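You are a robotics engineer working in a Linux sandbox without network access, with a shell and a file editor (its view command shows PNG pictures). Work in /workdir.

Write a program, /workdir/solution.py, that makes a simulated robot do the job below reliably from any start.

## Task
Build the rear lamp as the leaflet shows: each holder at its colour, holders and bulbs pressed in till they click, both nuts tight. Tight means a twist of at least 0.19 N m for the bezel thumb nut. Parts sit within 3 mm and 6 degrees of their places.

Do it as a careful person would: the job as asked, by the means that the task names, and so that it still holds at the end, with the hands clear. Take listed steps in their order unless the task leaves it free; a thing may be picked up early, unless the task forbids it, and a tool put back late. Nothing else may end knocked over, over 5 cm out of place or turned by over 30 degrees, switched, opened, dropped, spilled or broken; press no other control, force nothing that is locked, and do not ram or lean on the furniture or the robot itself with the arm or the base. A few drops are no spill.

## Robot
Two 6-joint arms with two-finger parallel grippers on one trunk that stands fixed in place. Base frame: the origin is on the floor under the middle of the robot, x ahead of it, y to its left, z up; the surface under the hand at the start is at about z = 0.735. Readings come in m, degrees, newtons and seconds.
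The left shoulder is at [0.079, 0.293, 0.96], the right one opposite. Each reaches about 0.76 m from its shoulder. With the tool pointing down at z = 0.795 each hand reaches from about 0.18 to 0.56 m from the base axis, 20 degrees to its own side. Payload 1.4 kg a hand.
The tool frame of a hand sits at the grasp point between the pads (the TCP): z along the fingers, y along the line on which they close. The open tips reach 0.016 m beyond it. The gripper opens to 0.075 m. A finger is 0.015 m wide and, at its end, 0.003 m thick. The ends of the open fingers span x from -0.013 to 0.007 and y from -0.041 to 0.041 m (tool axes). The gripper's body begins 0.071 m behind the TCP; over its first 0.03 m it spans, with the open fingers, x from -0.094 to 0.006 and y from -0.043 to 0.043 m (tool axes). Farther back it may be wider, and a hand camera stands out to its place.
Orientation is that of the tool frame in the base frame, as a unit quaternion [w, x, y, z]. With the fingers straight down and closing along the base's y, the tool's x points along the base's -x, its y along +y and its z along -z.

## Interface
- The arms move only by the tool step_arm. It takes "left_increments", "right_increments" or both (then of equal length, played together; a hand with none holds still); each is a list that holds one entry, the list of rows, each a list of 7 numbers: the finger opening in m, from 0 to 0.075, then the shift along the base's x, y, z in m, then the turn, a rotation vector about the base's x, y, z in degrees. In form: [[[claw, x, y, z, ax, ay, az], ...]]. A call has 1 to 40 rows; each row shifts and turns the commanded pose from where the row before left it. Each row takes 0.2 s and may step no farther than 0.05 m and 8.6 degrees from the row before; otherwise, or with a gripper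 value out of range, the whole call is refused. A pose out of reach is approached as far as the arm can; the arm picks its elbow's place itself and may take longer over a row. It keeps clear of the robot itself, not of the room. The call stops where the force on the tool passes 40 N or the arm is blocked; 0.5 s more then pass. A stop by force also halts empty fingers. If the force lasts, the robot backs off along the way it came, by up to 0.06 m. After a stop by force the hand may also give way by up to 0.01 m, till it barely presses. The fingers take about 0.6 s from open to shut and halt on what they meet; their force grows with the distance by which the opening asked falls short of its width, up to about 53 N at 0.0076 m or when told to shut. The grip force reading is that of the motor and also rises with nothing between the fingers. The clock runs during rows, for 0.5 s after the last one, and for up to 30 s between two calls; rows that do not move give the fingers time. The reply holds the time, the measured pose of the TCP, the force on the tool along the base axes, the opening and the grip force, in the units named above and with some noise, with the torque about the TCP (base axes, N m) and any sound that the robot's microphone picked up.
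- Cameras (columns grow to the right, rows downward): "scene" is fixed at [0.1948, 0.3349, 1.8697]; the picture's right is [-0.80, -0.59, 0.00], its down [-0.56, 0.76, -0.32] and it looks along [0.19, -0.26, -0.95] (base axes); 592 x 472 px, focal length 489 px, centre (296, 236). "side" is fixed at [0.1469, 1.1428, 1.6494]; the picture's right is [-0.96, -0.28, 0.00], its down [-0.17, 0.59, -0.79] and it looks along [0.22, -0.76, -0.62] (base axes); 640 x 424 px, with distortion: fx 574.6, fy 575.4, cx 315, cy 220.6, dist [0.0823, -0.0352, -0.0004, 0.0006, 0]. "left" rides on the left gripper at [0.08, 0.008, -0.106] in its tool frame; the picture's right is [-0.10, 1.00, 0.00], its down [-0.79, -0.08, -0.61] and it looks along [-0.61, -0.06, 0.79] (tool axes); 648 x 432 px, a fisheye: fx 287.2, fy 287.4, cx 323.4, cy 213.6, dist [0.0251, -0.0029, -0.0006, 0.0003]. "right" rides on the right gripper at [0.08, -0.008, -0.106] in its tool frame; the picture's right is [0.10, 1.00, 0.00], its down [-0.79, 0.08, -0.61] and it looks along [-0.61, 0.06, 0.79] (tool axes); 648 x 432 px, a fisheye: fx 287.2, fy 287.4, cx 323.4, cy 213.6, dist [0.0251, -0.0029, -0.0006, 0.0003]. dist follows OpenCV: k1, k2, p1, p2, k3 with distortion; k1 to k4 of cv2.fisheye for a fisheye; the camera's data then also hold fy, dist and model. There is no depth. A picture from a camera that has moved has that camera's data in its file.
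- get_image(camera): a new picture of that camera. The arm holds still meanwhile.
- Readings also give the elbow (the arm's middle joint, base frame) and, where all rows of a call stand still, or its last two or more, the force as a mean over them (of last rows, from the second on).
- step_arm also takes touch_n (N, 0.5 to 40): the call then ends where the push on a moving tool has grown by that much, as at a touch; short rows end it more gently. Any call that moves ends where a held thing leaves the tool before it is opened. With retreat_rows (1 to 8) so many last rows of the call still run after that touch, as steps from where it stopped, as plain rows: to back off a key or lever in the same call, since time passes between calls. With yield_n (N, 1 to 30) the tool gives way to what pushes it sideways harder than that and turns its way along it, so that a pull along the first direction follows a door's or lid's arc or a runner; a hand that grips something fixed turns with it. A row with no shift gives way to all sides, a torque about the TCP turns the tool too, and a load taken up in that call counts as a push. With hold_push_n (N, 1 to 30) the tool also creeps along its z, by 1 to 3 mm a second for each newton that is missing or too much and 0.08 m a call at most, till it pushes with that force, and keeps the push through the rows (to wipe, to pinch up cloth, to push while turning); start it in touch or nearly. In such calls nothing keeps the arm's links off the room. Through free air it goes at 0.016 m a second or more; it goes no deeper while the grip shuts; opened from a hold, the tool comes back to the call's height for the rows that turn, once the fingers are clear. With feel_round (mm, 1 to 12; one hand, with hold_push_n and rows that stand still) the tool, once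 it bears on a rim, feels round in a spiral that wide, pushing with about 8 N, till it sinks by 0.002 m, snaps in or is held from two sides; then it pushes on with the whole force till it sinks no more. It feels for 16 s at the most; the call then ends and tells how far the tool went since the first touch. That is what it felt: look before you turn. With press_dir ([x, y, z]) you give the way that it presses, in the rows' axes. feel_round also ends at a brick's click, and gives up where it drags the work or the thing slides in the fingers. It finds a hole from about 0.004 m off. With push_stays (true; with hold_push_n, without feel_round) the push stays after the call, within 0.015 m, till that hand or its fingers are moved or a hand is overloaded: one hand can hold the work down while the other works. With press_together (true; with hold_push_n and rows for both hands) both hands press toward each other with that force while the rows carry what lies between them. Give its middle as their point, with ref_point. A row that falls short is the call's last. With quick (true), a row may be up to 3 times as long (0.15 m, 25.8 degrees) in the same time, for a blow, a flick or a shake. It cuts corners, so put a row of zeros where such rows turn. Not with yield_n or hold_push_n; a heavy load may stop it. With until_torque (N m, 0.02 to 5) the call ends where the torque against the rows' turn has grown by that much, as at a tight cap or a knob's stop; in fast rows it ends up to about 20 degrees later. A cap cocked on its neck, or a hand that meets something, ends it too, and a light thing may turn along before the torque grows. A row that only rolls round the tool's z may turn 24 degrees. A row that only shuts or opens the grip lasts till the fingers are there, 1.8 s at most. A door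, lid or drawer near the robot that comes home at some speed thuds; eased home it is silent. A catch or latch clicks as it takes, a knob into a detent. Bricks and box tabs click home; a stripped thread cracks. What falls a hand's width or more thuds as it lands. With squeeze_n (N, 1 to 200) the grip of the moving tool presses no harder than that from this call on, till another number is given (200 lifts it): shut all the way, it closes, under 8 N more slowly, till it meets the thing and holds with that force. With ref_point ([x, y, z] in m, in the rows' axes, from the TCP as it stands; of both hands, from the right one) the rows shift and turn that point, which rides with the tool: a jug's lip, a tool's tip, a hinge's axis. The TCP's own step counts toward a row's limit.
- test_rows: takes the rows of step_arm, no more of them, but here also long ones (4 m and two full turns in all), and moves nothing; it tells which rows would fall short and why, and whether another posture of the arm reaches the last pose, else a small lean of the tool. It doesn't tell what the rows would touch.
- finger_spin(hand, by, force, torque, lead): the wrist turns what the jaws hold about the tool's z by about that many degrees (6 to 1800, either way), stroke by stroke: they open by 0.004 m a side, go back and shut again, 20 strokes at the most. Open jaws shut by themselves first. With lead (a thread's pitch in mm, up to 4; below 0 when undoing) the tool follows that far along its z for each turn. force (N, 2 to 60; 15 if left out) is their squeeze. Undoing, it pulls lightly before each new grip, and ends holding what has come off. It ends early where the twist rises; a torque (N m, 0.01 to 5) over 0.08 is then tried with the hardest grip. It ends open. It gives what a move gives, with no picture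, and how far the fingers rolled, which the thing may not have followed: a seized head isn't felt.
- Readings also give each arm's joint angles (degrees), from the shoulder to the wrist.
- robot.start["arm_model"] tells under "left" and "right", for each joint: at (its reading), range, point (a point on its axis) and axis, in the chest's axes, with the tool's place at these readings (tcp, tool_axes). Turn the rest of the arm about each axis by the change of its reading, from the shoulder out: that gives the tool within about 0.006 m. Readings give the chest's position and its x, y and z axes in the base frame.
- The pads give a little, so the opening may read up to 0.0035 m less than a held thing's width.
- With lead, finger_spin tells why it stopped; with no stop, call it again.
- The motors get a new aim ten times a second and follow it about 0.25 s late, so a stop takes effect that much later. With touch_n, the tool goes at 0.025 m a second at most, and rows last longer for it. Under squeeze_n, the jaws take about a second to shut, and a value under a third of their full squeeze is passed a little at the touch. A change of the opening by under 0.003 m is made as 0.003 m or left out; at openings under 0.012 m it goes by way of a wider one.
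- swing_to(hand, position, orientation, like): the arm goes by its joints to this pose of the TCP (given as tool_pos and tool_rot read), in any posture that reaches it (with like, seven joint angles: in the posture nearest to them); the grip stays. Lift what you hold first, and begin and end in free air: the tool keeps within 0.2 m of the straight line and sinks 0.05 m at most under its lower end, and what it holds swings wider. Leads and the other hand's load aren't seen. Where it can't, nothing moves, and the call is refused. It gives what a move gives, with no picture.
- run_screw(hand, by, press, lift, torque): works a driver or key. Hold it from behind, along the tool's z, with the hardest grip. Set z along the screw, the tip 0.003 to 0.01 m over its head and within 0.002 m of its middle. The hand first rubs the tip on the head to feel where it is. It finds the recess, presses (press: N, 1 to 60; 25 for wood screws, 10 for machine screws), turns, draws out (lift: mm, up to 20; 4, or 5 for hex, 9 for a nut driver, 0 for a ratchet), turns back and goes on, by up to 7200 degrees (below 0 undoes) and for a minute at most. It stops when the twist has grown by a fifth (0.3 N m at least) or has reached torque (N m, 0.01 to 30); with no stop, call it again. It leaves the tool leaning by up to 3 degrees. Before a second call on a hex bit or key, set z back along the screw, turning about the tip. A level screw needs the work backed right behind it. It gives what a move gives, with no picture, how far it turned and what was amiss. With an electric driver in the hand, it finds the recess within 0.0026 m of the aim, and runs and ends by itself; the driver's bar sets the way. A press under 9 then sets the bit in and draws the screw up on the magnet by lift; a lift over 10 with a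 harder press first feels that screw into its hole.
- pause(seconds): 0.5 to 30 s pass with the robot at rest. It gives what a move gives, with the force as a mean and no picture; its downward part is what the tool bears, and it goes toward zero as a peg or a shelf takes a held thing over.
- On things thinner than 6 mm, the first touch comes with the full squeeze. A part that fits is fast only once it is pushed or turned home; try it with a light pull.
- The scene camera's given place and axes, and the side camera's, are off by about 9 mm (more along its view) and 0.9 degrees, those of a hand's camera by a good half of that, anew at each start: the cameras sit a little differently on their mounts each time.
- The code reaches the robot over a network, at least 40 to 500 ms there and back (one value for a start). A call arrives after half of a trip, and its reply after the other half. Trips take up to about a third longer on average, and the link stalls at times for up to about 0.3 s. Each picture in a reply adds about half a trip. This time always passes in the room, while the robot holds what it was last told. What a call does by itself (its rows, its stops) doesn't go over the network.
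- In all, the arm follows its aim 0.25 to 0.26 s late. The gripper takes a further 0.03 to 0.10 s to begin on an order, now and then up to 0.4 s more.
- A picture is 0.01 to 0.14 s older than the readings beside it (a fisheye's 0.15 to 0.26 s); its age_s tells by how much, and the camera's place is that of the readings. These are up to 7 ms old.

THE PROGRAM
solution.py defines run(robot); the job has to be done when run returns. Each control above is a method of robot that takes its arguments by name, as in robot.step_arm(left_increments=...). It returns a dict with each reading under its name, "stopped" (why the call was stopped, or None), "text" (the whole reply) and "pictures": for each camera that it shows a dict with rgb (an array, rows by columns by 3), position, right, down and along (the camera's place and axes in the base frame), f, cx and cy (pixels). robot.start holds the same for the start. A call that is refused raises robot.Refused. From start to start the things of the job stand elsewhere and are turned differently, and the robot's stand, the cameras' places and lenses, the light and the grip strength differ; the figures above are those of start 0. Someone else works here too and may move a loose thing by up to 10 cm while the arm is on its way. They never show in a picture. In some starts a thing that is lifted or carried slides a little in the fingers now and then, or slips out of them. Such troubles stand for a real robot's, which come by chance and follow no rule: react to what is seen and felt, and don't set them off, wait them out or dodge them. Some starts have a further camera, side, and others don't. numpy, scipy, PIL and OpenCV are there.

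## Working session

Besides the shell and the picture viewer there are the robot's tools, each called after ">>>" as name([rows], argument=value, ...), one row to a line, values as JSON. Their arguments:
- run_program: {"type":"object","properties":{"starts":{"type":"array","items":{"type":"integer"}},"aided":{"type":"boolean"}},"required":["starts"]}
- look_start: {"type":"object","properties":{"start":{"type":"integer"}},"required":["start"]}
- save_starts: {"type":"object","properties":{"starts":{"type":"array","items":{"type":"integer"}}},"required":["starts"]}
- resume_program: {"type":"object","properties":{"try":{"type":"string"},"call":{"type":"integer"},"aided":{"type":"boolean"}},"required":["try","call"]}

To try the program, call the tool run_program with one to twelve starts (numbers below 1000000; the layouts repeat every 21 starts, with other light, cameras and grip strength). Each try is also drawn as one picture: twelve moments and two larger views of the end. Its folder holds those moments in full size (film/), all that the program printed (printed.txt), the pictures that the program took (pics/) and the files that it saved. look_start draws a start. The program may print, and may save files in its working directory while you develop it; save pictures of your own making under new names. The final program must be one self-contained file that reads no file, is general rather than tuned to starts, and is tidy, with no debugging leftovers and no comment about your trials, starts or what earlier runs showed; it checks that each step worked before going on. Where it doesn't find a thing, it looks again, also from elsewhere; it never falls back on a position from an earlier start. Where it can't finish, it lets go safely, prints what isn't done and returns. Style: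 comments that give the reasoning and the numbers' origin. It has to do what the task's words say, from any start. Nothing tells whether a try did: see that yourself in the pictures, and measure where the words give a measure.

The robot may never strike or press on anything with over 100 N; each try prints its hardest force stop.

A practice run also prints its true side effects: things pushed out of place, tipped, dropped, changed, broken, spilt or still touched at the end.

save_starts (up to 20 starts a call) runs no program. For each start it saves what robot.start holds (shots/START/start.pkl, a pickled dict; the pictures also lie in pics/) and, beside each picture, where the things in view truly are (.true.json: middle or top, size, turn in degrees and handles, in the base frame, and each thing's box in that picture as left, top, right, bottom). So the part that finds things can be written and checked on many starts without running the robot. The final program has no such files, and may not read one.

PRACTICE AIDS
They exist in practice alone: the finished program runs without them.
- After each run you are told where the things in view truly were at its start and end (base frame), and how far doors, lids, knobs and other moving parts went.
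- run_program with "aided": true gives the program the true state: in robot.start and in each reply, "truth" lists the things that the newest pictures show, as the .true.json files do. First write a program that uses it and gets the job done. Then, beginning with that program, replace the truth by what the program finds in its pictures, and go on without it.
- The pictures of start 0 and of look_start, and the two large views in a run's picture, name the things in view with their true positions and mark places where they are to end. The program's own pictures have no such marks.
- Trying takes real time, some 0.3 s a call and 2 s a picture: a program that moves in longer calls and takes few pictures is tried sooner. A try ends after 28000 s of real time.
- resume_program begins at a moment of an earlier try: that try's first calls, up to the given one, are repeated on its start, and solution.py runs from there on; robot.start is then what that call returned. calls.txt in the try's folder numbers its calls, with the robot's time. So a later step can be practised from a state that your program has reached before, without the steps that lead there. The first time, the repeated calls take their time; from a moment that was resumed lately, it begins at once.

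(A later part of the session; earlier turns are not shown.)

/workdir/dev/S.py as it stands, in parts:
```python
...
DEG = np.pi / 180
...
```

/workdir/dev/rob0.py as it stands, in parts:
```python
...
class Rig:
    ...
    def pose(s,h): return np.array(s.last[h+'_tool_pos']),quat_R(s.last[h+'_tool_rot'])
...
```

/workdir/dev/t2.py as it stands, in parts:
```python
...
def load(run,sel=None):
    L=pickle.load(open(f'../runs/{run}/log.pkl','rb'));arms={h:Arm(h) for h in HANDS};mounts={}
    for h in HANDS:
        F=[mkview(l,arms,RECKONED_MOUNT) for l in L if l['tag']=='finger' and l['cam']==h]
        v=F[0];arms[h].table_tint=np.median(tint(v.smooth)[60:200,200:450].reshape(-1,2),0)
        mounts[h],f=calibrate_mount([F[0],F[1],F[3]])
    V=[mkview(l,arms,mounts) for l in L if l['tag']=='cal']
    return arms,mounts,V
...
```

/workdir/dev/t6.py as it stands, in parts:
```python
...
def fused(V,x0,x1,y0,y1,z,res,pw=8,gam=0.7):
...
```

```bash
cd /workdir && cat src/p3_shape.py src/p4_parts.py
```

```text
# ----------------------------------------------------------------------------------------------
# Shapes: solids give distances (for clearance and for hidden edges), edges are what is fitted
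# to the pictures. They are written in millimetres.
# ----------------------------------------------------------------------------------------------

class Box:
    def __init__(self, xs, ys, zs):
        limits = np.array([xs, ys, zs], float) * MM
        self.centre, self.half = limits.mean(1), np.ptp(limits, axis=1) / 2

    def distance(self, points):
        d = np.abs(points - self.centre) - self.half
        return np.linalg.norm(np.maximum(d, 0), axis=-1) + np.minimum(d.max(-1), 0)


class Rod:
    """An upright cylinder."""

    def __init__(self, radius, zs, x=0, y=0):
        self.centre, self.radius, self.half = np.array([x, y, np.mean(zs)]) * MM, radius * MM, np.ptp(zs) / 2 * MM

    def distance(self, points):
        d = points - self.centre
        r, z = np.hypot(d[..., 0], d[..., 1]) - self.radius, np.abs(d[..., 2]) - self.half
        return np.hypot(np.maximum(r, 0), np.maximum(z, 0)) + np.minimum(np.maximum(r, z), 0)


class Turned:
    """A solid of revolution about z, from the (radius, height) corners of its section."""
    CELL, RIM = 0.2 * MM, 60 * MM

    def __init__(self, section):
        self.section = np.array(section, float) * MM
        self.low = self.section[:, 1].min() - self.RIM
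        inside = np.zeros((int(np.ptp(self.section[:, 1]) / self.CELL + 2 * self.RIM / self.CELL),
                           int((self.section[:, 0].max() + self.RIM) / self.CELL)), np.uint8)
        cv2.fillPoly(inside, [np.round((self.section - [0, self.low]) / self.CELL).astype(np.int32)], 1)
        self.table = (cv2.distanceTransform(1 - inside, cv2.DIST_L2, cv2.DIST_MASK_PRECISE)
                      - np.maximum(cv2.distanceTransform(inside, cv2.DIST_L2, cv2.DIST_MASK_PRECISE) - 1, 0)) * self.CELL

    def distance(self, points):
        col = np.minimum(np.hypot(points[..., 0], points[..., 1]) / self.CELL + 0.5, self.table.shape[1] - 1)
        row = np.clip((points[..., 2] - self.low) / self.CELL + 0.5, 0, self.table.shape[0] - 1)
        return self.table[row.astype(int), col.astype(int)]


class Line:
    def __init__(self, a, b, step=4):
        a, b = np.array(a, float), np.array(b, float)
        n = max(2, int(np.linalg.norm(b - a) / step))
        self.points = (a + (np.arange(n)[:, None] + 0.5) / n * (b - a)) * MM
        self.tangents = np.tile(unit(b - a), (n, 1))

    def seen_from(self, eye):
        return self.points, self.tangents


class Circle(Line):
    def __init__(self, radius, z, x=0, y=0):
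        R = turn(2, np.linspace(0, 2 * np.pi, int(np.clip(2.5 * radius, 12, 40)), endpoint=False))
        self.points, self.tangents = (R[..., 0] * radius + [x, y, z]) * MM, R[..., 1]


class Wall:
    """The two outlines of a cylinder or cone between two (radius, height) pairs."""

    def __init__(self, a, b, x=0, y=0):
        self.a, self.b, self.centre = np.array(a, float) * MM, np.array(b, float) * MM, np.array([x, y, 0]) * MM
        n = max(3, int(np.linalg.norm(self.b - self.a) / (2 * MM)))
        self.along = (np.arange(n)[:, None] + 1) / (n + 1)

    def seen_from(self, eye):
        eye = eye - self.centre
        (r, z), (dr, dz) = self.a, self.b - self.a
        graze = (r + dr / dz * (eye[2] - z)) / (np.hypot(eye[0], eye[1]) + 1e-9)
        if abs(graze) > 0.95:                             # seen end-on, it has no outline
            return np.zeros((0, 3)), np.zeros((0, 3))
        points, tangents = [], []
        for side in (1, -1):
            out = turn(2, np.arctan2(eye[1], eye[0]) + side * np.arccos(graze))[:, 0]
            step = out * dr + EZ * dz
            points.append(self.centre + out * r + EZ * z + self.along * step)
            tangents.append(np.tile(side * unit(step), (len(self.along), 1)))
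        return np.concatenate(points), np.concatenate(tangents)


class Ball:
    """The outline of a sphere on the z axis, above a given height."""

    def __init__(self, radius, z, above):
        self.radius, self.centre, self.above = radius * MM, EZ * z * MM, above * MM

    def seen_from(self, eye):
        toward, near = unit(eye - self.centre), self.radius / np.linalg.norm(eye - self.centre)
        R = swing(EZ, toward) @ turn(2, np.linspace(0, 2 * np.pi, 36, endpoint=False))
        points = self.centre + self.radius * (toward * near + R[..., 0] * np.sqrt(1 - near ** 2))
        keep = points[:, 2] > self.above
        return points[keep], R[keep, :, 1]


class Bevel:
    """A chamfered top edge: its upper crease shows from outside, its lower one from across the top."""

    def __init__(self, a, b, z, size):
        self.corner, self.out = np.r_[a, z] * MM, np.cross(unit(np.r_[np.subtract(b, a), 0]), EZ)
        self.near = Line(np.r_[a, z] - size * self.out, np.r_[b, z] - size * self.out, 6)
        self.far = Line(np.r_[a, z - size], np.r_[b, z - size], 6)

    def seen_from(self, eye):
        return (self.near if (eye - self.corner) @ self.out > 0 else self.far).seen_from(eye)


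def corners(xs, ys):
    return [(xs[0], ys[0]), (xs[1], ys[0]), (xs[1], ys[1]), (xs[0], ys[1])]


def sides(points):
    return zip(points, points[1:] + points[:1])


def outline(points, z, step=4):
    return [Line([*a, z], [*b, z], step) for a, b in sides(points)]


class Shape:
    def __init__(self, solids, edges, holes=(), see_through=False):
        self.solids, self.edges, self.holes, self.see_through = solids, edges, holes, see_through
        points = np.concatenate([edge.seen_from(np.array([0.3, 0, 0]))[0] for edge in edges])
        self.middle = (points.min(0) + points.max(0)) / 2
        self.radius = np.linalg.norm(points - self.middle, axis=1).max() + 3 * MM

    def distance(self, points):
        d = np.min([solid.distance(points) for solid in self.solids], 0)
        return np.max([d] + [-hole.distance(points) for hole in self.holes], 0)

    def seen_from(self, eye):
        """Points and tangents of all edges, hidden or not, and the edge that each belongs to."""
        parts = [edge.seen_from(eye) for edge in self.edges]
        return (np.concatenate([p for p, _ in parts]), np.concatenate([t for _, t in parts]),
                np.repeat(np.arange(len(parts)), [len(p) for p, _ in parts]))


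class Body:
    """A shape at a pose. `expect` states what is known of the pose before looking."""
    SIGHT_STEPS = np.r_[np.arange(1, 24), np.arange(24, 90, 3)] * MM

    def __init__(self, shape, pose):
        self.shape, self.pose = shape, pose
        self.expect([10 * MM] * 3, [10 * DEG] * 3)

    def expect(self, shift_sd, turn_sd, pose=None):
        self.guess, self.stiffness = pose or self.pose, np.r_[shift_sd, turn_sd] ** -2.0
        return self

    def expect_level(self, shift_sd, yaw_sd):
        return self.expect([shift_sd, shift_sd, 0.02 * MM], [0.01 * DEG, 0.01 * DEG, yaw_sd])

    @property
    def middle(self):
        return self.pose.out(self.shape.middle)

    def distance(self, points):
        return self.shape.distance(self.pose.into(points))

    def hides(self, points, eye):
        """Whether the sight lines from the points to the eye pass through this body."""
        toward, gap = unit(eye - points), self.middle - points
        nearest = np.clip(np.sum(gap * toward, -1), 0, self.SIGHT_STEPS[-1])[:, None]
        hidden = np.linalg.norm(gap - nearest * toward, axis=-1) < self.shape.radius
        if hidden.any():
            path = points[hidden, None] + self.SIGHT_STEPS[:, None] * toward[hidden, None]
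            hidden[hidden] = self.distance(path).min(1) < -0.25 * MM
        return hidden

    def visible_edges(self, view, others=()):
        """Edge points and tangents (own frame) and edge numbers that show in the view."""
        eye = view.camera.p
        local, tangents, number = self.shape.seen_from(self.pose.into(eye))
        points = self.pose.out(local)
        keep = view.sees(points) & (np.linalg.norm(points - eye, axis=1) < FARTHEST)
        for body in [self, *(other for other in others if other is not self)]:
            if keep.any():
                keep[keep] = ~body.hides(points[keep], eye)
        return local[keep], tangents[keep], number[keep]


FARTHEST = 0.45                 # beyond this a pixel is over 1.5 mm wide, and edges run together
VIEW_SD = np.r_[[1 * MM] * 3, [0.2 * DEG] * 3]        # what the arm's error model leaves unexplained
EDGE_BIAS = 0.3                 # pixels by which blur shifts a whole edge toward its dark side


def edge_sightings(views, bodies, others=()):
    """A function that measures the bodies' edges in the views, for `adjust`."""
    shown = [(view, body, body.visible_edges(view, [*bodies, *others])) for view in views for body in bodies]

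    def measure(reach):
        for view, body, (local, tangents, number) in shown:
            if len(local) >= 4:
                points = body.pose.out(local)
                uv, normal = view.across(points, tangents @ body.pose.R.T)
                offset, contrast = view.find_edges(uv, normal, reach)
                yield view, body, points, uv, normal, offset, edge_weight(offset, contrast, reach), number
    return measure


def adjust(views, bodies, measure, reaches, view_sd=VIEW_SD, arms=()):
    """Least-squares fit of the bodies' poses to what is measured in the views. Each view may
    leave the pose that its arm's model gives by view_sd, and the errors of `arms` are fitted too."""
    slot = {id(x): slice(6 * i, 6 * i + 6) for i, x in enumerate([*views, *bodies])}
    n, k = 6 * len(slot), len(Arm.ERROR_SD)
    slot.update({id(arm): slice(n + k * i, n + k * i + k) for i, arm in enumerate(arms)})
    n += k * len(arms)
    for reach in reaches:
        H, b = np.zeros((n, n)), np.zeros(n)
        priors = [(body, body.stiffness, body.guess.minus(body.pose)) for body in bodies]
        for x, stiffness, off in priors + [(arm, Arm.ERROR_SD ** -2.0, Arm.ERROR_MEAN - arm.error) for arm in arms]:
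            H[slot[id(x)], slot[id(x)]], b[slot[id(x)]] = np.diag(stiffness), stiffness * off
        for view in views:
            A, model = np.zeros((6, n)), view.reckoned()
            A[:, slot[id(view)]] = np.eye(6)
            if view.arm in arms:
                A[:, slot[id(view.arm)]] = np.transpose([model.minus(view.reckoned(d)) for d in 1e-6 * np.eye(k)]) / 1e-6
            A, off = A / view_sd[:, None], model.minus(view.tool) / view_sd
            trust = 1 / (1 + off @ off / 40)
            H, b = H + trust * A.T @ A, b + trust * A.T @ off
        for view, body, points, uv, normal, offset, weight, number in measure(reach):
            J = pose_jacobian(view, points, uv, normal, body.pose.p)
            J = np.c_[J, -J[:, :3], -np.cross(points - view.tool.p, J[:, :3]), offset]
            sums = (number == np.unique(number)[:, None]) * weight           # each edge's bias is left open
            shared = sums @ J
            M = J.T @ (J * weight[:, None]) - shared.T @ (shared / (sums.sum(1) + EDGE_BIAS ** -2)[:, None])
            where = np.r_[slot[id(body)], slot[id(view)]]
            H[np.ix_(where, where)] += M[:12, :12]
            b[where] += M[:12, 12]
        change = np.linalg.solve(H, b)
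        for view in views:
            view.put(view.tool.nudged(change[slot[id(view)]]))
        for body in bodies:
            body.pose = body.pose.nudged(change[slot[id(body)]])
        for arm in arms:
            arm.error = arm.error + change[slot[id(arm)]]


def fit(views, bodies, others=(), reaches=(4, 3, 2), **options):
    for reach in reaches:
        adjust(views, bodies, edge_sightings(views, bodies, others), (reach, reach), **options)


def agreement(views, body, others=()):
    """Share of the body's visible edge points that have an edge within a pixel, and their number."""
    found = [weight * 0.4 ** 2 * (1 + (offset / 0.625) ** 2) ** 2 * (np.abs(offset) < 1)
             for *_, offset, weight, _ in edge_sightings(views, [body], others)(2.5)]
    return (np.concatenate(found).mean(), sum(map(len, found))) if found else (0.0, 0)


# ----------------------------------------------------------------------------------------------
# The lamp's parts and the furniture of the job. All sizes were measured from hand-camera
# pictures; each frame has its origin on the underside, in the middle.
# ----------------------------------------------------------------------------------------------

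SOCKETS = {"orange": -102, "red": -34, "blue": 34, "white": 102}      # along the housing
STUDS = (-162, 162)
DECK, POST_TOP, STUD_TOP = 20, 49, 77
BOARD_TOP = 9
RAILS = ((-52, 20), (0, 23))                                          # across the rack, and top
RACK_HOLES = (-114, -38, 38, 114)

HOUSING = Shape(
    [Box((-180, 180), (-48, 48), (0, DECK - 0.5))]
    + [Rod(r, (DECK - 1, top), x) for x in STUDS for r, top in ((9, POST_TOP), (3, STUD_TOP))],
    [Bevel(a, b, DECK, 1) for a, b in sides(corners((-180, 180), (-48, 48)))]
    + [Circle(r, DECK, x) for x in SOCKETS.values() for r in (16.9, 9.5)]
    + [line for x in SOCKETS.values() for line in outline(corners((x - 26, x + 26), (-45, -33)), DECK)]
    + [Wall((r, low), (r, top), x) for x in STUDS for r, low, top in ((9, DECK, POST_TOP), (2.9, POST_TOP, STUD_TOP))]
    + [Circle(9, DECK, x) for x in STUDS],
    holes=[Rod(9, (8, 30), x) for x in SOCKETS.values()])

BOARD = Shape([Box((-149, 149), (-87.5, 87.5), (0, BOARD_TOP))],
              outline(corners((-149, 149), (-87.5, 87.5)), BOARD_TOP, 6))

RACK = Shape(
    [Box((-149.5, 149.5), (-79.5, 79.5), (0, BOARD_TOP))]
    + [Box((-140, 140), (y - 13.75, y + 13.75), (0, top)) for y, top in RAILS]
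    + [Rod(2, (0, 17), x, 46) for x in (-38, 38)],
    outline(corners((-149.5, 149.5), (-79.5, 79.5)), BOARD_TOP, 6)
    + [line for y, top in RAILS for line in outline(corners((-140, 140), (y - 13.75, y + 13.75)), top, 8)]
    + [Circle(8.9, top, x, y) for x in RACK_HOLES for y, top in RAILS],
    holes=[Rod(8.9, (BOARD_TOP, 40), x, y) for x in RACK_HOLES for y, _ in RAILS])

BEZEL = Shape(
    [Box((-132, 132), (-33, 33), (0, 5)), Box((-176, 176), (-14, 14), (0, 5))],
    outline(corners((-132, 132), (-33, 33)), 5, 5)
    + [Line([side * a, b, 5], [side * c, d, 5]) for side in (-1, 1)
       for a, b, c, d in ((134, -14, 176, -14), (176, -14, 176, 14), (176, 14, 134, 14))]
    + [Circle(26.4, 5, x) for x in SOCKETS.values()] + [Circle(3.75, 5, x) for x in STUDS],
    holes=[Rod(26.4, (-9, 14), x) for x in SOCKETS.values()] + [Rod(3.75, (-9, 14), x) for x in STUDS])


HOLDER = Shape(
    [Turned([(0, 0), (7.85, 0), (7.85, 10.2), (11.35, 10.2), (11.35, 30), (8.6, 30), (8.6, 15), (0, 15)])],
    [Circle(7.55, 0.3), Wall((7.85, 0), (7.85, 10.2)), Circle(11.35, 10.2), Wall((11.35, 10.2), (11.35, 30)),
     Circle(11.35, 30), Circle(8.6, 30)])

GLOBE = [(12.15 * np.cos(a), 34.8 + 12.15 * np.sin(a)) for a in np.linspace(-22, 90, 9) * DEG]
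BULB = Shape(
    [Turned([(0, 1.7), (7.45, 1.7), (7.45, 18), *GLOBE])],
    [Circle(7.45, 1.7), Wall((7.45, 1.7), (7.45, 18)), Circle(7.45, 18), Wall((7.4, 20), GLOBE[0]), Ball(12.15, 34.8, GLOBE[0][1])])

CUP = Shape(
    [Turned([(12, 0), (25.2, 0), (25.2, 26), (22.9, 26), (19, 13), (12, 6)])],
    [Circle(25.2, 0.3), Wall((25.2, 0), (25.2, 26)), Circle(25.2, 25.7), Circle(22.9, 26), Circle(12, 6)])

LENS = Shape(
    [Turned([(0, 0), (28.9, 0), (28.9, 8.6), (25.7, 8.6), (25, 37.3), (0, 37.3)])],
    [Circle(28.9, 0), Circle(28.9, 8.6), Wall((28.9, 0), (28.9, 8.6)), Wall((25.7, 8.6), (25.05, 36.2)), Circle(24.45, 37.2)])

NUT = Shape(
    [Turned([(2.8, 0), (12.3, 0), (12.3, 12), (2.8, 12)])],
    [Circle(12.3, 0), Circle(12.3, 12), Wall((12.3, 0), (12.3, 12)), Circle(2.8, 12)])
```

```bash
cd /workdir && cat src/p5_find.py src/p6_rig.py dev/lab.py
```

```text
# ----------------------------------------------------------------------------------------------
# Finding things
# ----------------------------------------------------------------------------------------------

# Colours against the table's, as View.colours gives them, with their spread.
COLOURS = {"orange": ((0.55, -0.34, 0.4), (0.12, 0.14, 0.5)),
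           "red": ((1.0, 0.06, 0.3), (0.25, 0.1, 0.6)),
           "blue": ((-0.14, 0.58, 0.1), (0.12, 0.15, 0.6)),
           "white": ((0.14, 0.16, 0.55), (0.08, 0.08, 0.25)),
           "deck": ((0.19, 0.11, -0.6), (0.1, 0.1, 0.3))}


def likeness(colours, name):
    mean, sd = COLOURS[name]
    return np.exp(-0.5 * np.sum(((colours - np.float32(mean)) / np.float32(sd)) ** 2, -1))


def ring_mean(image, inner, outer):
    """The mean of an image over a ring round each pixel."""
    r = np.hypot(*np.meshgrid(span(outer, 1), span(outer, 1)))
    ring = np.float32((r >= inner) & (r <= outer))
    return cv2.filter2D(np.float32(image), -1, ring / ring.sum(), borderType=cv2.BORDER_CONSTANT)


def find_rings(view):
    """Rough places of the sockets' coloured rings on the dark deck, from one picture."""
    cell, eye = 1.5 * MM, view.camera.p
    cells = span(0.3, cell)
    plane = grid(eye[0] + cells, eye[1] + cells, [TABLE + DECK * MM]).reshape(len(cells), len(cells), 3)
    uv = view.project(plane)
    colours, shown = sample(view.colours, uv), sample(view.open_pixels(), uv, cv2.INTER_NEAREST)
    dark = shown * (colours[..., 2] < cv2.dilate(colours[..., 2] * shown, np.ones((21, 21))) - 0.3)
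    setting = ring_mean(dark, 14, 18) * ring_mean(dark, 0, 4) * (ring_mean(shown, 0, 13) > 0.98)
    rings = {}
    for name in SOCKETS:
        score = ring_mean(likeness(colours, name), 6.5, 10.5) * setting
        if score.max() > 0.2:
            rings[name] = plane.reshape(-1, 3)[score.argmax()]
    spaced = lambda a, b: abs(np.linalg.norm(rings[a] - rings[b]) / abs(SOCKETS[a] - SOCKETS[b]) / MM - 1) < 0.2
    return {a: place for a, place in rings.items() if any(spaced(a, b) for b in rings if b != a)}


def calibrate_on_housing(views):
    """Finds the housing, and with it the arms' errors: first from the rings, then from all edges."""
    rings = [find_rings(view) for view in views]
    places = {name: [r[name] for r in rings if name in r] for name in SOCKETS}
    if min(map(len, places.values())) < 2:
        raise Trouble("the housing's four sockets are not in sight")
    row = np.array([np.median(p, 0) for p in places.values()])
    along = row[-1] - row[0]
    housing = Body(HOUSING, flat(*row.mean(0)[:2], TABLE, np.arctan2(along[1], along[0]))).expect_level(0.05, 20 * DEG)
    sightings = [(view, np.repeat([[SOCKETS[name] * MM, 0, DECK * MM] for name in r], 2, 0),
                  np.repeat(view.project(np.array(list(r.values()))), 2, 0), np.tile(np.eye(2), (len(r), 1)))
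                 for view, r in zip(views, rings) if r]

    def measure(reach):
        for view, local, seen, normal in sightings:
            points = housing.pose.out(local)
            uv = view.project(points)
            offset = np.sum((seen - uv) * normal, 1)
            yield view, housing, points, uv, normal, offset, 1 / (1 + (offset / reach) ** 2) ** 2, np.arange(len(uv))

    views = [s[0] for s in sightings]
    arms = list({view.arm.hand: view.arm for view in views}.values())
    adjust(views, [housing], measure, (80, 40, 20, 10, 5, 3), arms=arms)
    fit(views, [housing], arms=arms)
    return housing


def search_flat(views, shape, foot, xs, ys, yaws):
    """The level pose within these bounds whose top edges are best borne out by the pictures.
    The pictures' edges are gathered in a map for each height, over which the shape is slid."""
    cell = 2 * MM
    local, tangents, _ = shape.seen_from(EZ)
    level = np.abs(tangents[:, 2]) < 0.1
    local, tangents = local[level][::2], tangents[level][::2]
    heights, layer = np.unique(np.round(local[:, 2] / (3 * MM)), return_inverse=True)
    pad = int(shape.radius / cell) + 2
    nx, ny = int(np.ptp(xs) / cell) + 1, int(np.ptp(ys) / cell) + 1
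    plane = grid(xs[0] + cell * np.arange(-pad, nx + pad), ys[0] + cell * np.arange(-pad, ny + pad), [foot])
    maps, weight = np.zeros((len(heights), 8, len(plane)), np.float32), np.full((len(heights), 1, len(plane)), 0.5)
    for view in views:
        near = np.nonzero(np.linalg.norm(plane - view.camera.p, axis=1) < 0.36)[0]
        for k in range(len(heights)):
            points = plane[near] + EZ * local[layer == k, 2].mean()
            uv = view.project(points)
            shown = sample(view.open_pixels(), uv, cv2.INTER_NEAREST) > 0
            points, uv = points[shown], uv[shown]
            dx, dy = view.project(points + EX * MM) - uv, view.project(points + EY * MM) - uv
            for way, angle in enumerate(np.arange(8) * np.pi / 8):
                maps[k, way, near[shown]] += view.edge_support(uv, (dx * np.cos(angle) + dy * np.sin(angle))[:, ::-1] * [1, -1])
            weight[k, 0, near[shown]] += 1
    maps = np.float32(maps / weight).reshape(len(heights), 8, nx + 2 * pad, ny + 2 * pad)
    found = []
    for yaw in yaws:
        steps = np.round(local @ turn(2, yaw).T / cell).astype(int) + pad
        ways = np.round((np.arctan2(tangents[:, 1], tangents[:, 0]) + yaw) * 8 / np.pi).astype(int) % 8
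        score = sum(maps[k, way, i:i + nx, j:j + ny] for k, way, (i, j, _) in zip(layer, ways, steps))
        i, j = np.unravel_index(score.argmax(), score.shape)
        found.append((score[i, j], flat(xs[0] + i * cell, ys[0] + j * cell, foot, yaw)))
    return Body(shape, max(found, key=lambda f: f[0])[1]).expect_level(5 * MM, 2 * DEG)


def support(views, body, shifts, others=()):
    """How well the pictures' edges bear out the body, at each of these shifts from its pose."""
    total, count = np.zeros(len(shifts)), 0
    for view in views:
        local, tangents, _ = body.visible_edges(view, others)
        points = body.pose.out(local)
        normal = view.across(points, tangents @ body.pose.R.T)[1]
        total += view.edge_support(view.project(points + shifts[:, None]), normal).sum(1)
        count += len(points)
    return total / (count + 20)


# ----------------------------------------------------------------------------------------------
# Moving. Poses are true ones; the arm's model turns them into what the motors have to read.
# ----------------------------------------------------------------------------------------------

WIDE = 0.075
DROOP = np.array([0, -0.4, 0.6, -0.15, 0, 0]) * DEG      # where the joints come to rest, against their aim


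class Rig:
    def __init__(self, robot):
        self.robot, self.reply = robot, robot.start
        self.arms = {hand: Arm(hand) for hand in HANDS}
        self.mount = dict(RECKONED_MOUNT)
        self.aim = {hand: self.reading(hand) for hand in HANDS}       # the commanded poses
        self.opening = {hand: WIDE for hand in HANDS}
        self.sounds = ""

    def reading(self, hand):
        turned = Rotation.from_quat(np.roll(self.reply[hand + "_tool_rot"], -1))
        return Pose(self.reply[hand + "_tool_pos"], turned.as_matrix())

    def joints(self, hand):
        return self.arms[hand].inverse(self.reading(hand))

    def lag(self, hand):
        return self.arms[hand].inverse(self.aim[hand]) - self.joints(hand)

    def tool(self, hand):
        return self.arms[hand].true_pose(self.joints(hand), self.lag(hand))

    def width(self, hand):
        return self.reply[hand + "_gripper_width"]

    def look(self, hand):
        picture = self.robot.get_image(camera=hand)["pictures"][hand]
        arm = self.arms[hand]
        return View(picture, arm, self.mount[hand], self.width(hand), arm.inverse(self.aim[hand]))

    def call(self, control, **arguments):
        try:
            self.reply = getattr(self.robot, control)(**arguments)
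        except self.robot.Refused as refusal:
            raise Trouble(f"{control} was refused: {refusal}")
        return self.reply

    def play(self, paths, **options):
        """Sends the hands through lists of commanded poses. Returns why they stopped, or None."""
        longest = max(map(len, paths.values()))
        for first in range(0, longest, 40):
            rows, aim = {}, dict(self.aim)
            for hand, path in paths.items():
                rows[hand + "_increments"] = [[]]
                for i in range(first, min(first + 40, longest)):
                    pose = path[min(i, len(path) - 1)]
                    step = pose.minus(aim[hand])
                    rows[hand + "_increments"][0].append([float(x) for x in (self.opening[hand], *step[:3], *step[3:] / DEG)])
                    aim[hand] = pose
            stopped = self.call("step_arm", **rows, **options)["stopped"]
            self.aim = aim
            if stopped:
                return stopped
        return None

    def aim_for(self, hand, pose, lag=-DROOP):
        arm = self.arms[hand]
        return arm.joints_for(pose) + (1 + arm.WIND_UP) * lag

    def joint_path(self, hand, goals, pace=0.035):
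        """Commanded poses along straight lines in joint space, within a row's limits."""
        arm, path = self.arms[hand], []
        q = arm.inverse(self.aim[hand])
        for goal in goals:
            fine = arm.forward(np.linspace(q, goal, 21))
            fastest = max(np.linalg.norm(np.diff(fine.p, axis=0), axis=1).max() / pace,
                          np.linalg.norm(logm(fine.R[1:] @ np.swapaxes(fine.R[:-1], 1, 2)), axis=1).max() / (230 * DEG * pace))
            path += [arm.forward(x) for x in np.linspace(q, goal, int(20 * fastest) + 2)[1:]]
            q = goal
        return path

    def go(self, hand, *poses, pace=0.035, rest=1, **options):
        path = self.joint_path(hand, [self.aim_for(hand, pose) for pose in poses], pace)
        return self.play({hand: path + path[-1:] * rest}, **options)

    def line_path(self, hand, goal, pace):
        """Commanded poses that take the tool straight from where it is to the goal."""
        here, lag, arm = self.tool(hand), self.lag(hand), self.arms[hand]
        step = goal.minus(here)
        n = int(max(np.linalg.norm(step[:3]), np.linalg.norm(step[3:]) * 0.27) / pace) + 1
        return [arm.forward(self.aim_for(hand, here.nudged(step * (i + 1) / n), lag)) for i in range(n)]

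    def line(self, hand, goal, pace=0.01, rest=0, **options):
        path = self.line_path(hand, goal, pace)
        return self.play({hand: path + path[-1:] * rest}, **options)

    def settle(self, hand, goal, within=0.8 * MM, tries=4):
        """Every move ends about a millimetre off at random, so small ones follow until one fits."""
        for _ in range(tries):
            off = goal.minus(self.tool(hand))
            if np.linalg.norm(off[:3]) < within and np.linalg.norm(off[3:]) < 1 * DEG:
                break
            self.line(hand, goal, rest=1)

    def set_fingers(self, hand, opening, **options):
        self.opening[hand] = float(np.clip(opening, 0, WIDE))
        self.play({hand: [self.aim[hand]] * 3}, **options)


"""dev helpers for trials"""
import sys,pickle,time,os
from S import *
np.set_printoptions(precision=2,suppress=True,linewidth=200)
s6=np.r_[[MM]*3,[DEG]*3];sc=np.r_[[DEG]*6,[MM]*3,[DEG]*6]
OUT=None
def say(*a):
    global OUT
    if OUT is None: OUT=open('out.txt','w')
    print(*a,file=OUT,flush=True)
def aimed(arm,target,heading,tilt,dist):
    """tool pose whose camera sees target in the middle of its free field"""
    R=lean(heading,tilt);m=RECKONED_MOUNT[arm.hand];d=R@unit([-0.36,0,0.93])
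    return Pose(target-d*dist-R@m.p,R)
def park(g,h):
    p=np.array([0.27,SIDE[h]*0.45,0.95]);g.go(h,Pose(p,lean(g.arms[h].bearing(p),0)))
def survey(g):
    V=[]
    for h in HANDS: park(g,h)
    for h in HANDS:
        a=g.arms[h];s=SIDE[h];p=np.array([0.27,s*0.1,0.86]);g.go(h,Pose(p,lean(a.bearing(p),-25*DEG)),rest=2)
        F=[g.look(h)]
        for w in (0.03,0.055): g.set_fingers(h,w);F.append(g.look(h))
        g.set_fingers(h,WIDE)
        a.table_tint=np.median(tint(F[0].smooth)[60:200,200:450].reshape(-1,2),0)
        g.mount[h],f=calibrate_mount(F);say(h,'mount',f,g.mount[h].minus(RECKONED_MOUNT[h])/s6)
        for b,r,z,hd,t in SURVEY:
            p=a.base+r*turn(2,s*b*DEG)[:,0];p[2]=z
            g.go(h,Pose(p,lean(s*(b+hd)*DEG,t*DEG)),rest=2);V.append(g.look(h))
        park(g,h)
    return V
SURVEY=[(-30, 0.42, 0.87, 90, -30), (-45, 0.4, 0.87, 75, 30), (-40, 0.42, 0.87, 45, 30), (-50, 0.52, 0.9, 45, 20), (-35, 0.38, 0.87, 30, 30), (-30, 0.54, 0.87, 30, 20), (-25, 0.5, 0.87, 0, 10), (-5, 0.38, 0.87, 30, -10), (20, 0.34, 0.87, -15, 10), (0, 0.46, 0.87, -30, 10), (5, 0.48, 0.87, -90, 0), (30, 0.48, 0.87, -90, -10), (25, 0.52, 0.87, 45, 20), (25, 0.48, 0.87, 90, -10)]
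def furnish(g,V):
    H=calibrate_on_housing(V);arms=list(g.arms.values())
    for v in V: v.put(v.reckoned())
    ac=-np.pi/2+span(20*DEG,0.7*DEG)
    B=[H,search_flat(V,BOARD,TABLE,(0.4,0.62),(0.2,0.55),ac),search_flat(V,RACK,TABLE,(0.4,0.62),(-0.55,-0.2),np.r_[ac,ac+np.pi]),search_flat(V,BEZEL,0.759,(0.5,0.72),(-0.2,0.2),ac)]
    fit(V,B,arms=arms,reaches=(3,3,2))
    say('res',(np.array([v.tool.minus(v.reckoned()) for v in V])/s6).std(0),[np.round(agreement(V,b,B),2) for b in B])
    for a in arms: say(a.hand,a.error/sc)
    for b in B: say(b.pose.p*1000,b.pose.yaw/DEG)
    return B
def dump(name,g,**k):
    for v in k.get('V',[]): v.cache={}
    r=g.robot;g.robot=None;rep=g.reply;g.reply={a:b for a,b in rep.items() if a!='pictures'}
    pickle.dump(dict(g=g,**k),open(name,'wb'));g.robot=r;g.reply=rep
def restore(path,robot):
    d=pickle.load(open(path,'rb'));g=d['g'];g.robot=robot;g.reply=robot.start;return d
def st(g,h,tag=''):
    r=g.reply;t=g.tool(h)
    say(tag,'t',r['t'],'p',t.p*1000,'aim-read',(g.aim[h].p-g.reading(h).p)*1000,'F',r[h+'_force'],'w',r[h+'_gripper_width'],r[h+'_grasp_force'],'|',r['stopped'],'|',[l for l in r['text'].split('\n') if not l.startswith(('left_','right_','t:','chest'))])
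```

View /workdir/start0/pics/000_scene.png

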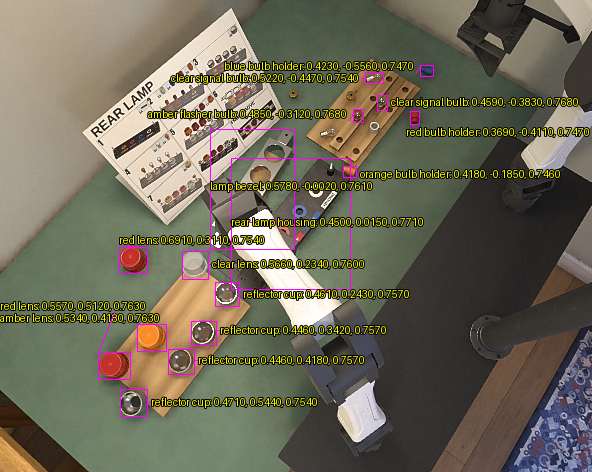

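```bash
cd /workdir && cat solution.py; cat dev/vw.py dev/t5.py dev/t6.py dev/t7.py; ls runs runs/007_start0 tmp | head -120; tail -5 runs/007_start0/calls.txt
```

```text
import sys; sys.path.insert(0,'/workdir/dev')
from lab import *
def run(robot):
    g=Rig(robot);V=survey(g);B=furnish(g,V);dump('state.pkl',g,V=V,B=B);say('calls done',g.reply['t'])
    h='right';a=g.arms[h]
    for p in ([0.3,-0.1,0.77],[0.3,-0.5,0.77]):
        P=Pose(p,lean(a.bearing(np.array(p)),0));g.opening[h]=0.0
        g.go(h,P.shifted([0,0,0.1]),P);g.settle(h,P);st(g,h,'hover')
        g.line(h,P.shifted([0,0,-0.03]),pace=0.003,touch_n=4);st(g,h,'touch')
        g.play({h:[g.aim[h]]*3});st(g,h,'still')
        for i in range(4):
            g.play({h:[g.aim[h].shifted([0,0,0.003])]*2});st(g,h,'up3')
        g.play({h:[g.aim[h].shifted([0,0,0.03])]*2});st(g,h,'up30')
        g.aim[h]=a.forward(g.joints(h)-DROOP);g.settle(h,P.shifted([0,0,-0.012]));st(g,h,'hover')
        g.play({h:[g.aim[h]]*10},hold_push_n=10);st(g,h,'hold')
        g.play({h:[g.aim[h]]*10},hold_push_n=20);st(g,h,'hold')
        g.play({h:[g.aim[h]]*3});st(g,h,'still')
        g.play({h:[g.aim[h].shifted([0,0,0.03])]*2});st(g,h,'up30')
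        g.aim[h]=a.forward(g.joints(h)-DROOP);g.go(h,P.shifted([0,0,0.1]))
    H=B[0];post={h:max([H.pose.out([x*MM,0,0.044]) for x in STUDS],key=lambda p:p[1]*SIDE[h]) for h in HANDS}
    G={h:Pose(post[h],lean(0,15*DEG)) for h in HANDS}
    for h in HANDS:
        g.opening[h]=0.04;g.go(h,G[h].shifted([0,0,0.1]));g.line(h,G[h].shifted([0,0,0.04]));g.settle(h,G[h].shifted([0,0,0.04]));g.line(h,G[h]);g.settle(h,G[h]);g.look(h)
    for h in HANDS: g.set_fingers(h,0.0);st(g,h,'grip')
    g.play({h:g.line_path(h,G[h].shifted([0,0,0.015]),0.005) for h in HANDS});g.robot.pause(seconds=1)
    for h in HANDS: st(g,h,'lift')
    g.look('left')
    g.play({h:g.line_path(h,G[h].shifted([-0.1,0,0.015]),0.01) for h in HANDS})
    for h in HANDS: st(g,h,'carry')
    g.play({h:g.line_path(h,G[h].shifted([-0.1,0,-0.002]),0.004) for h in HANDS})
    for h in HANDS: st(g,h,'down')
    for h in HANDS: g.set_fingers(h,0.04)
    for h in HANDS: g.line(h,G[h].shifted([-0.1,0,0.1]));park(g,h)
import numpy as np,cv2,pickle
from PIL import Image,ImageDraw
def grid(ims,cols,path='/workdir/tmp/m.png',labels=None,scale=1.0):
    ims=[np.clip(i,0,255).astype(np.uint8) for i in ims]
    ims=[np.dstack([i]*3) if i.ndim==2 else i for i in ims]
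    if scale!=1: ims=[cv2.resize(i,None,fx=scale,fy=scale,interpolation=cv2.INTER_CUBIC if scale>1 else cv2.INTER_AREA) for i in ims]
    h=max(i.shape[0] for i in ims);w=max(i.shape[1] for i in ims)
    W=Image.new('RGB',(w*cols,h*((len(ims)+cols-1)//cols)));D=ImageDraw.Draw(W)
    for k,i in enumerate(ims):
        W.paste(Image.fromarray(i),((k%cols)*w,(k//cols)*h))
        if labels is not None: D.text(((k%cols)*w+3,(k//cols)*h+2),str(labels[k]),fill=(255,255,0))
    W.save(path)
from t2 import *
def draw(v,bodies,others=(),scale=1,crop=None,gam=0.7):
    im=(255*(v.rgb/255)**gam).astype(np.uint8);o=np.zeros(2)
    if crop is not None:
        c=v.project(crop[0]);o=np.round(c-crop[1]).astype(int)
        im=cv2.warpAffine(im,np.float32([[1,0,-o[0]],[0,1,-o[1]]]),(2*crop[1],2*crop[1]))
    im=cv2.resize(im,None,fx=scale,fy=scale,interpolation=cv2.INTER_CUBIC)
    for b in bodies:
        l,t,n=b.visible_edges(v,[*bodies,*others])
        for u in (v.project(b.pose.out(l))-o+0.5)*scale-0.5: cv2.circle(im,(int(u[0]*8),int(u[1]*8)),8 if scale>1.5 else 4,(255,0,255),-1,cv2.LINE_AA,3)
    return im
sc=np.r_[[DEG]*6,[MM]*3,[DEG]*6];s6=np.r_[[MM]*3,[DEG]*3]
if __name__=='__main__':
  ims=[]
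  for run in ['005_start13','005_start0']:
    arms,mounts,V=load(run)
    t=time.time();H=calibrate_on_housing(V);print(H.pose.p,H.pose.yaw/DEG,time.time()-t,agreement(V,H))
    for h in HANDS: print(h,arms[h].error/sc)
    U=[v for v in V if len(find_rings(v))];print(len(U))
    res=np.array([v.tool.minus(v.reckoned()) for v in U])/s6;print('res sd',res.std(0))
    ims+=[draw(v,[H]) for v in U[::len(U)//2][:2]]
    for k in range(3):
        a2,m2,V2=load(run);S=V2[k*10:k*10+10]+V2[30+k*10:40+k*10]
        t=time.time();H2=calibrate_on_housing(S);print(H2.pose.p,time.time()-t,[len(find_rings(v)) for v in S])
        for h in HANDS:
            d=np.array([a2[h].true_pose(v.q,v.lag).minus(v.reckoned()) for v in V if v.arm.hand==h])/s6
            print('  ',h,'mean',d.mean(0),'sd',d.std(0))
  show(ims,2)
from t5 import *
def fused(V,x0,x1,y0,y1,z,res,pw=8,gam=0.7):
    xs=np.arange(x1,x0,-res);ys=np.arange(y1,y0,-res)
    P=grid(xs,ys,[z]).reshape(len(xs),len(ys),3);acc=0;W=1e-9
    for v in V:
        if np.hypot(np.clip(v.camera.p[0],x0,x1)-v.camera.p[0],np.clip(v.camera.p[1],y0,y1)-v.camera.p[1])>0.25: continue
        uv=v.project(P);ok=sample(v.open_pixels(),uv,cv2.INTER_NEAREST)*v.in_picture(P)
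        w=ok*np.linalg.norm(P-v.camera.p,axis=-1)**-float(pw)
        acc=acc+sample(v.rgb.astype(np.float32),uv,cv2.INTER_CUBIC)*w[...,None];W=W+w
    return 255*(np.clip(acc/W[...,None],0,255)/255)**gam
def cal(run):
    arms,mounts,V=load(run);H=calibrate_on_housing(V)
    for v in V:
        if not find_rings(v): v.put(v.reckoned())
    return arms,mounts,V,H
if __name__=='__main__':
  ims=[]
  for run in ['005_start13','005_start0']:
    arms,mounts,V,H=cal(run)
    ims.append(fused(V,0.33,0.78,-0.6,0.68,0.744,0.0008,4))
  show(ims,1)
from dims import *
def close(run='006_start13',calrun='005_start13'):
    err,mounts,poses,par=pickle.load(open(f'../tmp/cal2_{calrun}.pkl','rb'));arms={h:Arm(h) for h in HANDS}
    for h in HANDS: arms[h].error=err[h]
    arms['left'].table_tint=np.array([-0.13,-0.2]);arms['right'].table_tint=np.array([-0.18,-0.17])
    L=pickle.load(open(f'../runs/{run}/log.pkl','rb'));V=[mkview(l,arms,mounts) for l in L]
    return arms,V,poses,par,L
def crop(v,p,half=40,scale=5,gam=0.6,bodies=()):
    return draw(v,list(bodies),scale=scale,crop=(p,half),gam=gam)
def best(V,p,n=2,r=0.02):
    c=[v for v in V if v.sees(p+r*np.r_[np.eye(3),-np.eye(3)]).all()]
    return sorted(c,key=lambda v:np.linalg.norm(v.camera.p-p))[:n]
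if __name__=='__main__':
    arms,V,poses,par,L=close();ims=[]
    for k,p in [('H',[-.17,-.04,.015]),('H',[.17,-.04,.015]),('H',[-.162,0,.045]),('H',[.034,-.02,.015]),('B',[.14,-.08,.009]),('R',[-.135,-.065,.015]),('Z',[-.15,0,0.005]),('Z',[-.07,-.03,-0.005])]:
        p=poses[k].out(p)
        ims+=[crop(v,p,50,4) for v in best(V,p,2)]
    show(ims,4)
runs:
002_start20
004_start0
005_start0
005_start13
006_start13
007_start0

runs/007_start0:
calls.txt
film
film.png
out.txt
pics
printed.txt
solution.py
state.pkl

tmp:
a.png
all13.pkl
b.png
ba1_005_start0.pkl
ba1_005_start13.pkl
ba1_006_start13.pkl
ba_005_start0.pkl
ba_005_start13.pkl
ba_006_start13.pkl
cal2_005_start0.pkl
cal2_005_start13.pkl
cal_005_start0.pkl
cal_005_start13.pkl
items13.pkl
m.png
m0.png
m1.png
m2.png
m3.png
o1
o2
146 230.1 s step_arm
147 232.8 s step_arm
148 235.7 s step_arm
149 238.4 s step_arm
150 241.7 s step_arm
```

```bash
cd /workdir/dev && cat t2.py t1.py | head -50; cat > u0.py <<'E'
from lab import *
from t6 import fused,draw,show
d=pickle.load(open('../runs/007_start0/state.pkl','rb'));V=d['V'];B=d['B']
show([fused(V,0.3,0.78,-0.62,0.66,0.744,0.0008,4)],1)
for b in B: print(b.pose.p,b.pose.yaw/DEG)
import json
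for t in json.load(open('../shots/0/pics/000_scene.true.json'))['things']: print(t)
E
python3 u0.py
```

```text
from t1 import *
import sys,time
def load(run,sel=None):
    L=pickle.load(open(f'../runs/{run}/log.pkl','rb'));arms={h:Arm(h) for h in HANDS};mounts={}
    for h in HANDS:
        F=[mkview(l,arms,RECKONED_MOUNT) for l in L if l['tag']=='finger' and l['cam']==h]
        v=F[0];arms[h].table_tint=np.median(tint(v.smooth)[60:200,200:450].reshape(-1,2),0)
        mounts[h],f=calibrate_mount([F[0],F[1],F[3]])
    V=[mkview(l,arms,mounts) for l in L if l['tag']=='cal']
    return arms,mounts,V
if __name__=='__main__':
  for run in ['005_start13','005_start0']:
    arms,mounts,V=load(run)
    t=time.time();print(calibrate_arms(V),time.time()-t,[a.table_tint for a in arms.values()])
    ref={h:arms[h].error.copy() for h in HANDS}
    pickle.dump((ref,[v.tool for v in V]),open(f'../tmp/cal_{run}.pkl','wb'))
    sc=np.r_[[DEG]*6,[MM]*3,[DEG]*6]
    for h in HANDS: print(h,ref[h]/sc)
    res=np.array([v.tool.minus(v.arm.true_pose(v.q,v.lag)) for v in V])/np.r_[[MM]*3,[DEG]*3];print('res sd',res.std(0))
    for k in range(3):
        a2,m2,V2=load(run);S=V2[k*10:k*10+10]+V2[30+k*10:40+k*10]
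        t=time.time();print(calibrate_arms(S),time.time()-t)
        for h in HANDS:
            d=np.array([a2[h].true_pose(v.q,v.lag).minus(v.tool) for v in V if v.arm.hand==h])/np.r_[[MM]*3,[DEG]*3]
            print('  ',h,'mean',d.mean(0),'sd',d.std(0))
from S import *;from vw import pickle,grid as show
np.set_printoptions(precision=2,suppress=True,linewidth=200)
def mkview(l,arms,mounts):
    h=l['cam'];return View(l['pic'],arms[h],mounts[h],l['read'][h+'_gripper_width'],arms[h].inverse(Pose(*l['cmd'][h])))
if __name__=='__main__':
  ims=[]
  for run in ['005_start13','005_start0']:
    L=pickle.load(open(f'../runs/{run}/log.pkl','rb'));arms={h:Arm(h) for h in HANDS}
    for h in HANDS:
        F=[mkview(l,arms,RECKONED_MOUNT) for l in L if l['tag']=='finger' and l['cam']==h]
        for ix in [(6,2,5),(0,3),(1,4)]:
            m,f=calibrate_mount([F[i] for i in ix]);d=m.minus(RECKONED_MOUNT[h]);print(run,h,d[:3]*1000,d[3:]/DEG,f,m.into([0,0,0.01])*1000)
        v=F[0 if h=='left' else 3];v.mount=m;v.put(Pose())
        uv=grid(np.arange(648),np.arange(432)).astype(float);ok=v.sees(v.camera.p+v.ray(uv)*0.4).reshape(648,432).T
        im=(255*(v.rgb/255)**.6);im[~ok,2]+=60;ims.append(im)
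  show(ims,2)
[0.44 0.02 0.74] -89.78668864380845
[0.48 0.38 0.73] -89.7437890584716
[ 0.47 -0.35  0.73] -89.80311411336751
[ 0.57 -0.    0.76] -82.42822577159967
{'name': 'rear lamp housing', 'centre': [0.45, 0.015, 0.771], 'size': [0.36, 0.096, 0.072], 'yaw': -90.0, 'tilt': 0, 'foot_top_z': [0.735, 0.807], 'box': [231, 158, 350, 289]}
{'name': 'reflector cup', 'centre': [0.471, 0.544, 0.754], 'size': [0.051, 0.051, 0.026], 'yaw': 21.0, 'tilt': 14, 'foot_top_z': [0.733, 0.775], 'box': [120, 389, 147, 416]}
{'name': 'amber lens', 'centre': [0.534, 0.418, 0.763], 'size': [0.058, 0.058, 0.038], 'yaw': -180.0, 'tilt': 0, 'foot_top_z': [0.744, 0.782], 'box': [137, 324, 166, 351]}
{'name': 'reflector cup', 'centre': [0.446, 0.418, 0.757], 'size': [0.051, 0.051, 0.026], 'yaw': -180.0, 'tilt': 0, 'foot_top_z': [0.744, 0.77], 'box': [168, 349, 194, 374]}
{'name': 'red lens', 'centre': [0.691, 0.311, 0.754], 'size': [0.058, 0.058, 0.038], 'yaw': -146.0, 'tilt': 0, 'foot_top_z': [0.735, 0.773], 'box': [119, 247, 147, 273]}
{'name': 'reflector cup', 'centre': [0.446, 0.342, 0.757], 'size': [0.051, 0.051, 0.026], 'yaw': -180.0, 'tilt': 0, 'foot_top_z': [0.744, 0.77], 'box': [191, 321, 216, 345]}
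{'name': 'red lens', 'centre': [0.557, 0.512, 0.763], 'size': [0.058, 0.058, 0.038], 'yaw': 13.0, 'tilt': 0, 'foot_top_z': [0.744, 0.782], 'box': [98, 352, 130, 379]}
{'name': 'reflector cup', 'centre': [0.461, 0.243, 0.757], 'size': [0.051, 0.051, 0.026], 'yaw': 167.0, 'tilt': 0, 'foot_top_z': [0.744, 0.77], 'box': [215, 282, 239, 306]}
{'name': 'clear lens', 'centre': [0.566, 0.234, 0.76], 'size': [0.058, 0.058, 0.038], 'yaw': -2.0, 'tilt': 13, 'foot_top_z': [0.732, 0.788], 'box': [182, 251, 208, 279]}
{'name': 'lamp bezel', 'centre': [0.578, -0.002, 0.761], 'size': [0.352, 0.066, 0.005], 'yaw': -83.0, 'tilt': 0, 'foot_top_z': [0.759, 0.764], 'box': [210, 129, 294, 249]}
{'name': 'orange bulb holder', 'centre': [0.418, -0.185, 0.746], 'size': [0.023, 0.023, 0.03], 'yaw': 106.0, 'tilt': 90, 'foot_top_z': [0.732, 0.76], 'box': [343, 166, 356, 177]}
{'name': 'amber flasher bulb', 'centre': [0.485, -0.312, 0.768], 'size': [0.026, 0.024, 0.047], 'yaw': 0.0, 'tilt': 0, 'foot_top_z': [0.744, 0.791], 'box': [353, 109, 363, 122]}
{'name': 'red bulb holder', 'centre': [0.369, -0.411, 0.747], 'size': [0.023, 0.023, 0.03], 'yaw': 31.0, 'tilt': 90, 'foot_top_z': [0.73, 0.763], 'box': [410, 111, 419, 124]}
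{'name': 'clear signal bulb', 'centre': [0.522, -0.447, 0.754], 'size': [0.026, 0.024, 0.047], 'yaw': -36.0, 'tilt': 81, 'foot_top_z': [0.739, 0.77], 'box': [365, 72, 383, 83]}
{'name': 'blue bulb holder', 'centre': [0.423, -0.556, 0.747], 'size': [0.023, 0.023, 0.03], 'yaw': 107.0, 'tilt': 90, 'foot_top_z': [0.73, 0.763], 'box': [420, 65, 433, 76]}
{'name': 'clear signal bulb', 'centre': [0.459, -0.383, 0.768], 'size': [0.026, 0.024, 0.047], 'yaw': 142.0, 'tilt': 0, 'foot_top_z': [0.744, 0.791], 'box': [377, 95, 387, 110]}
```

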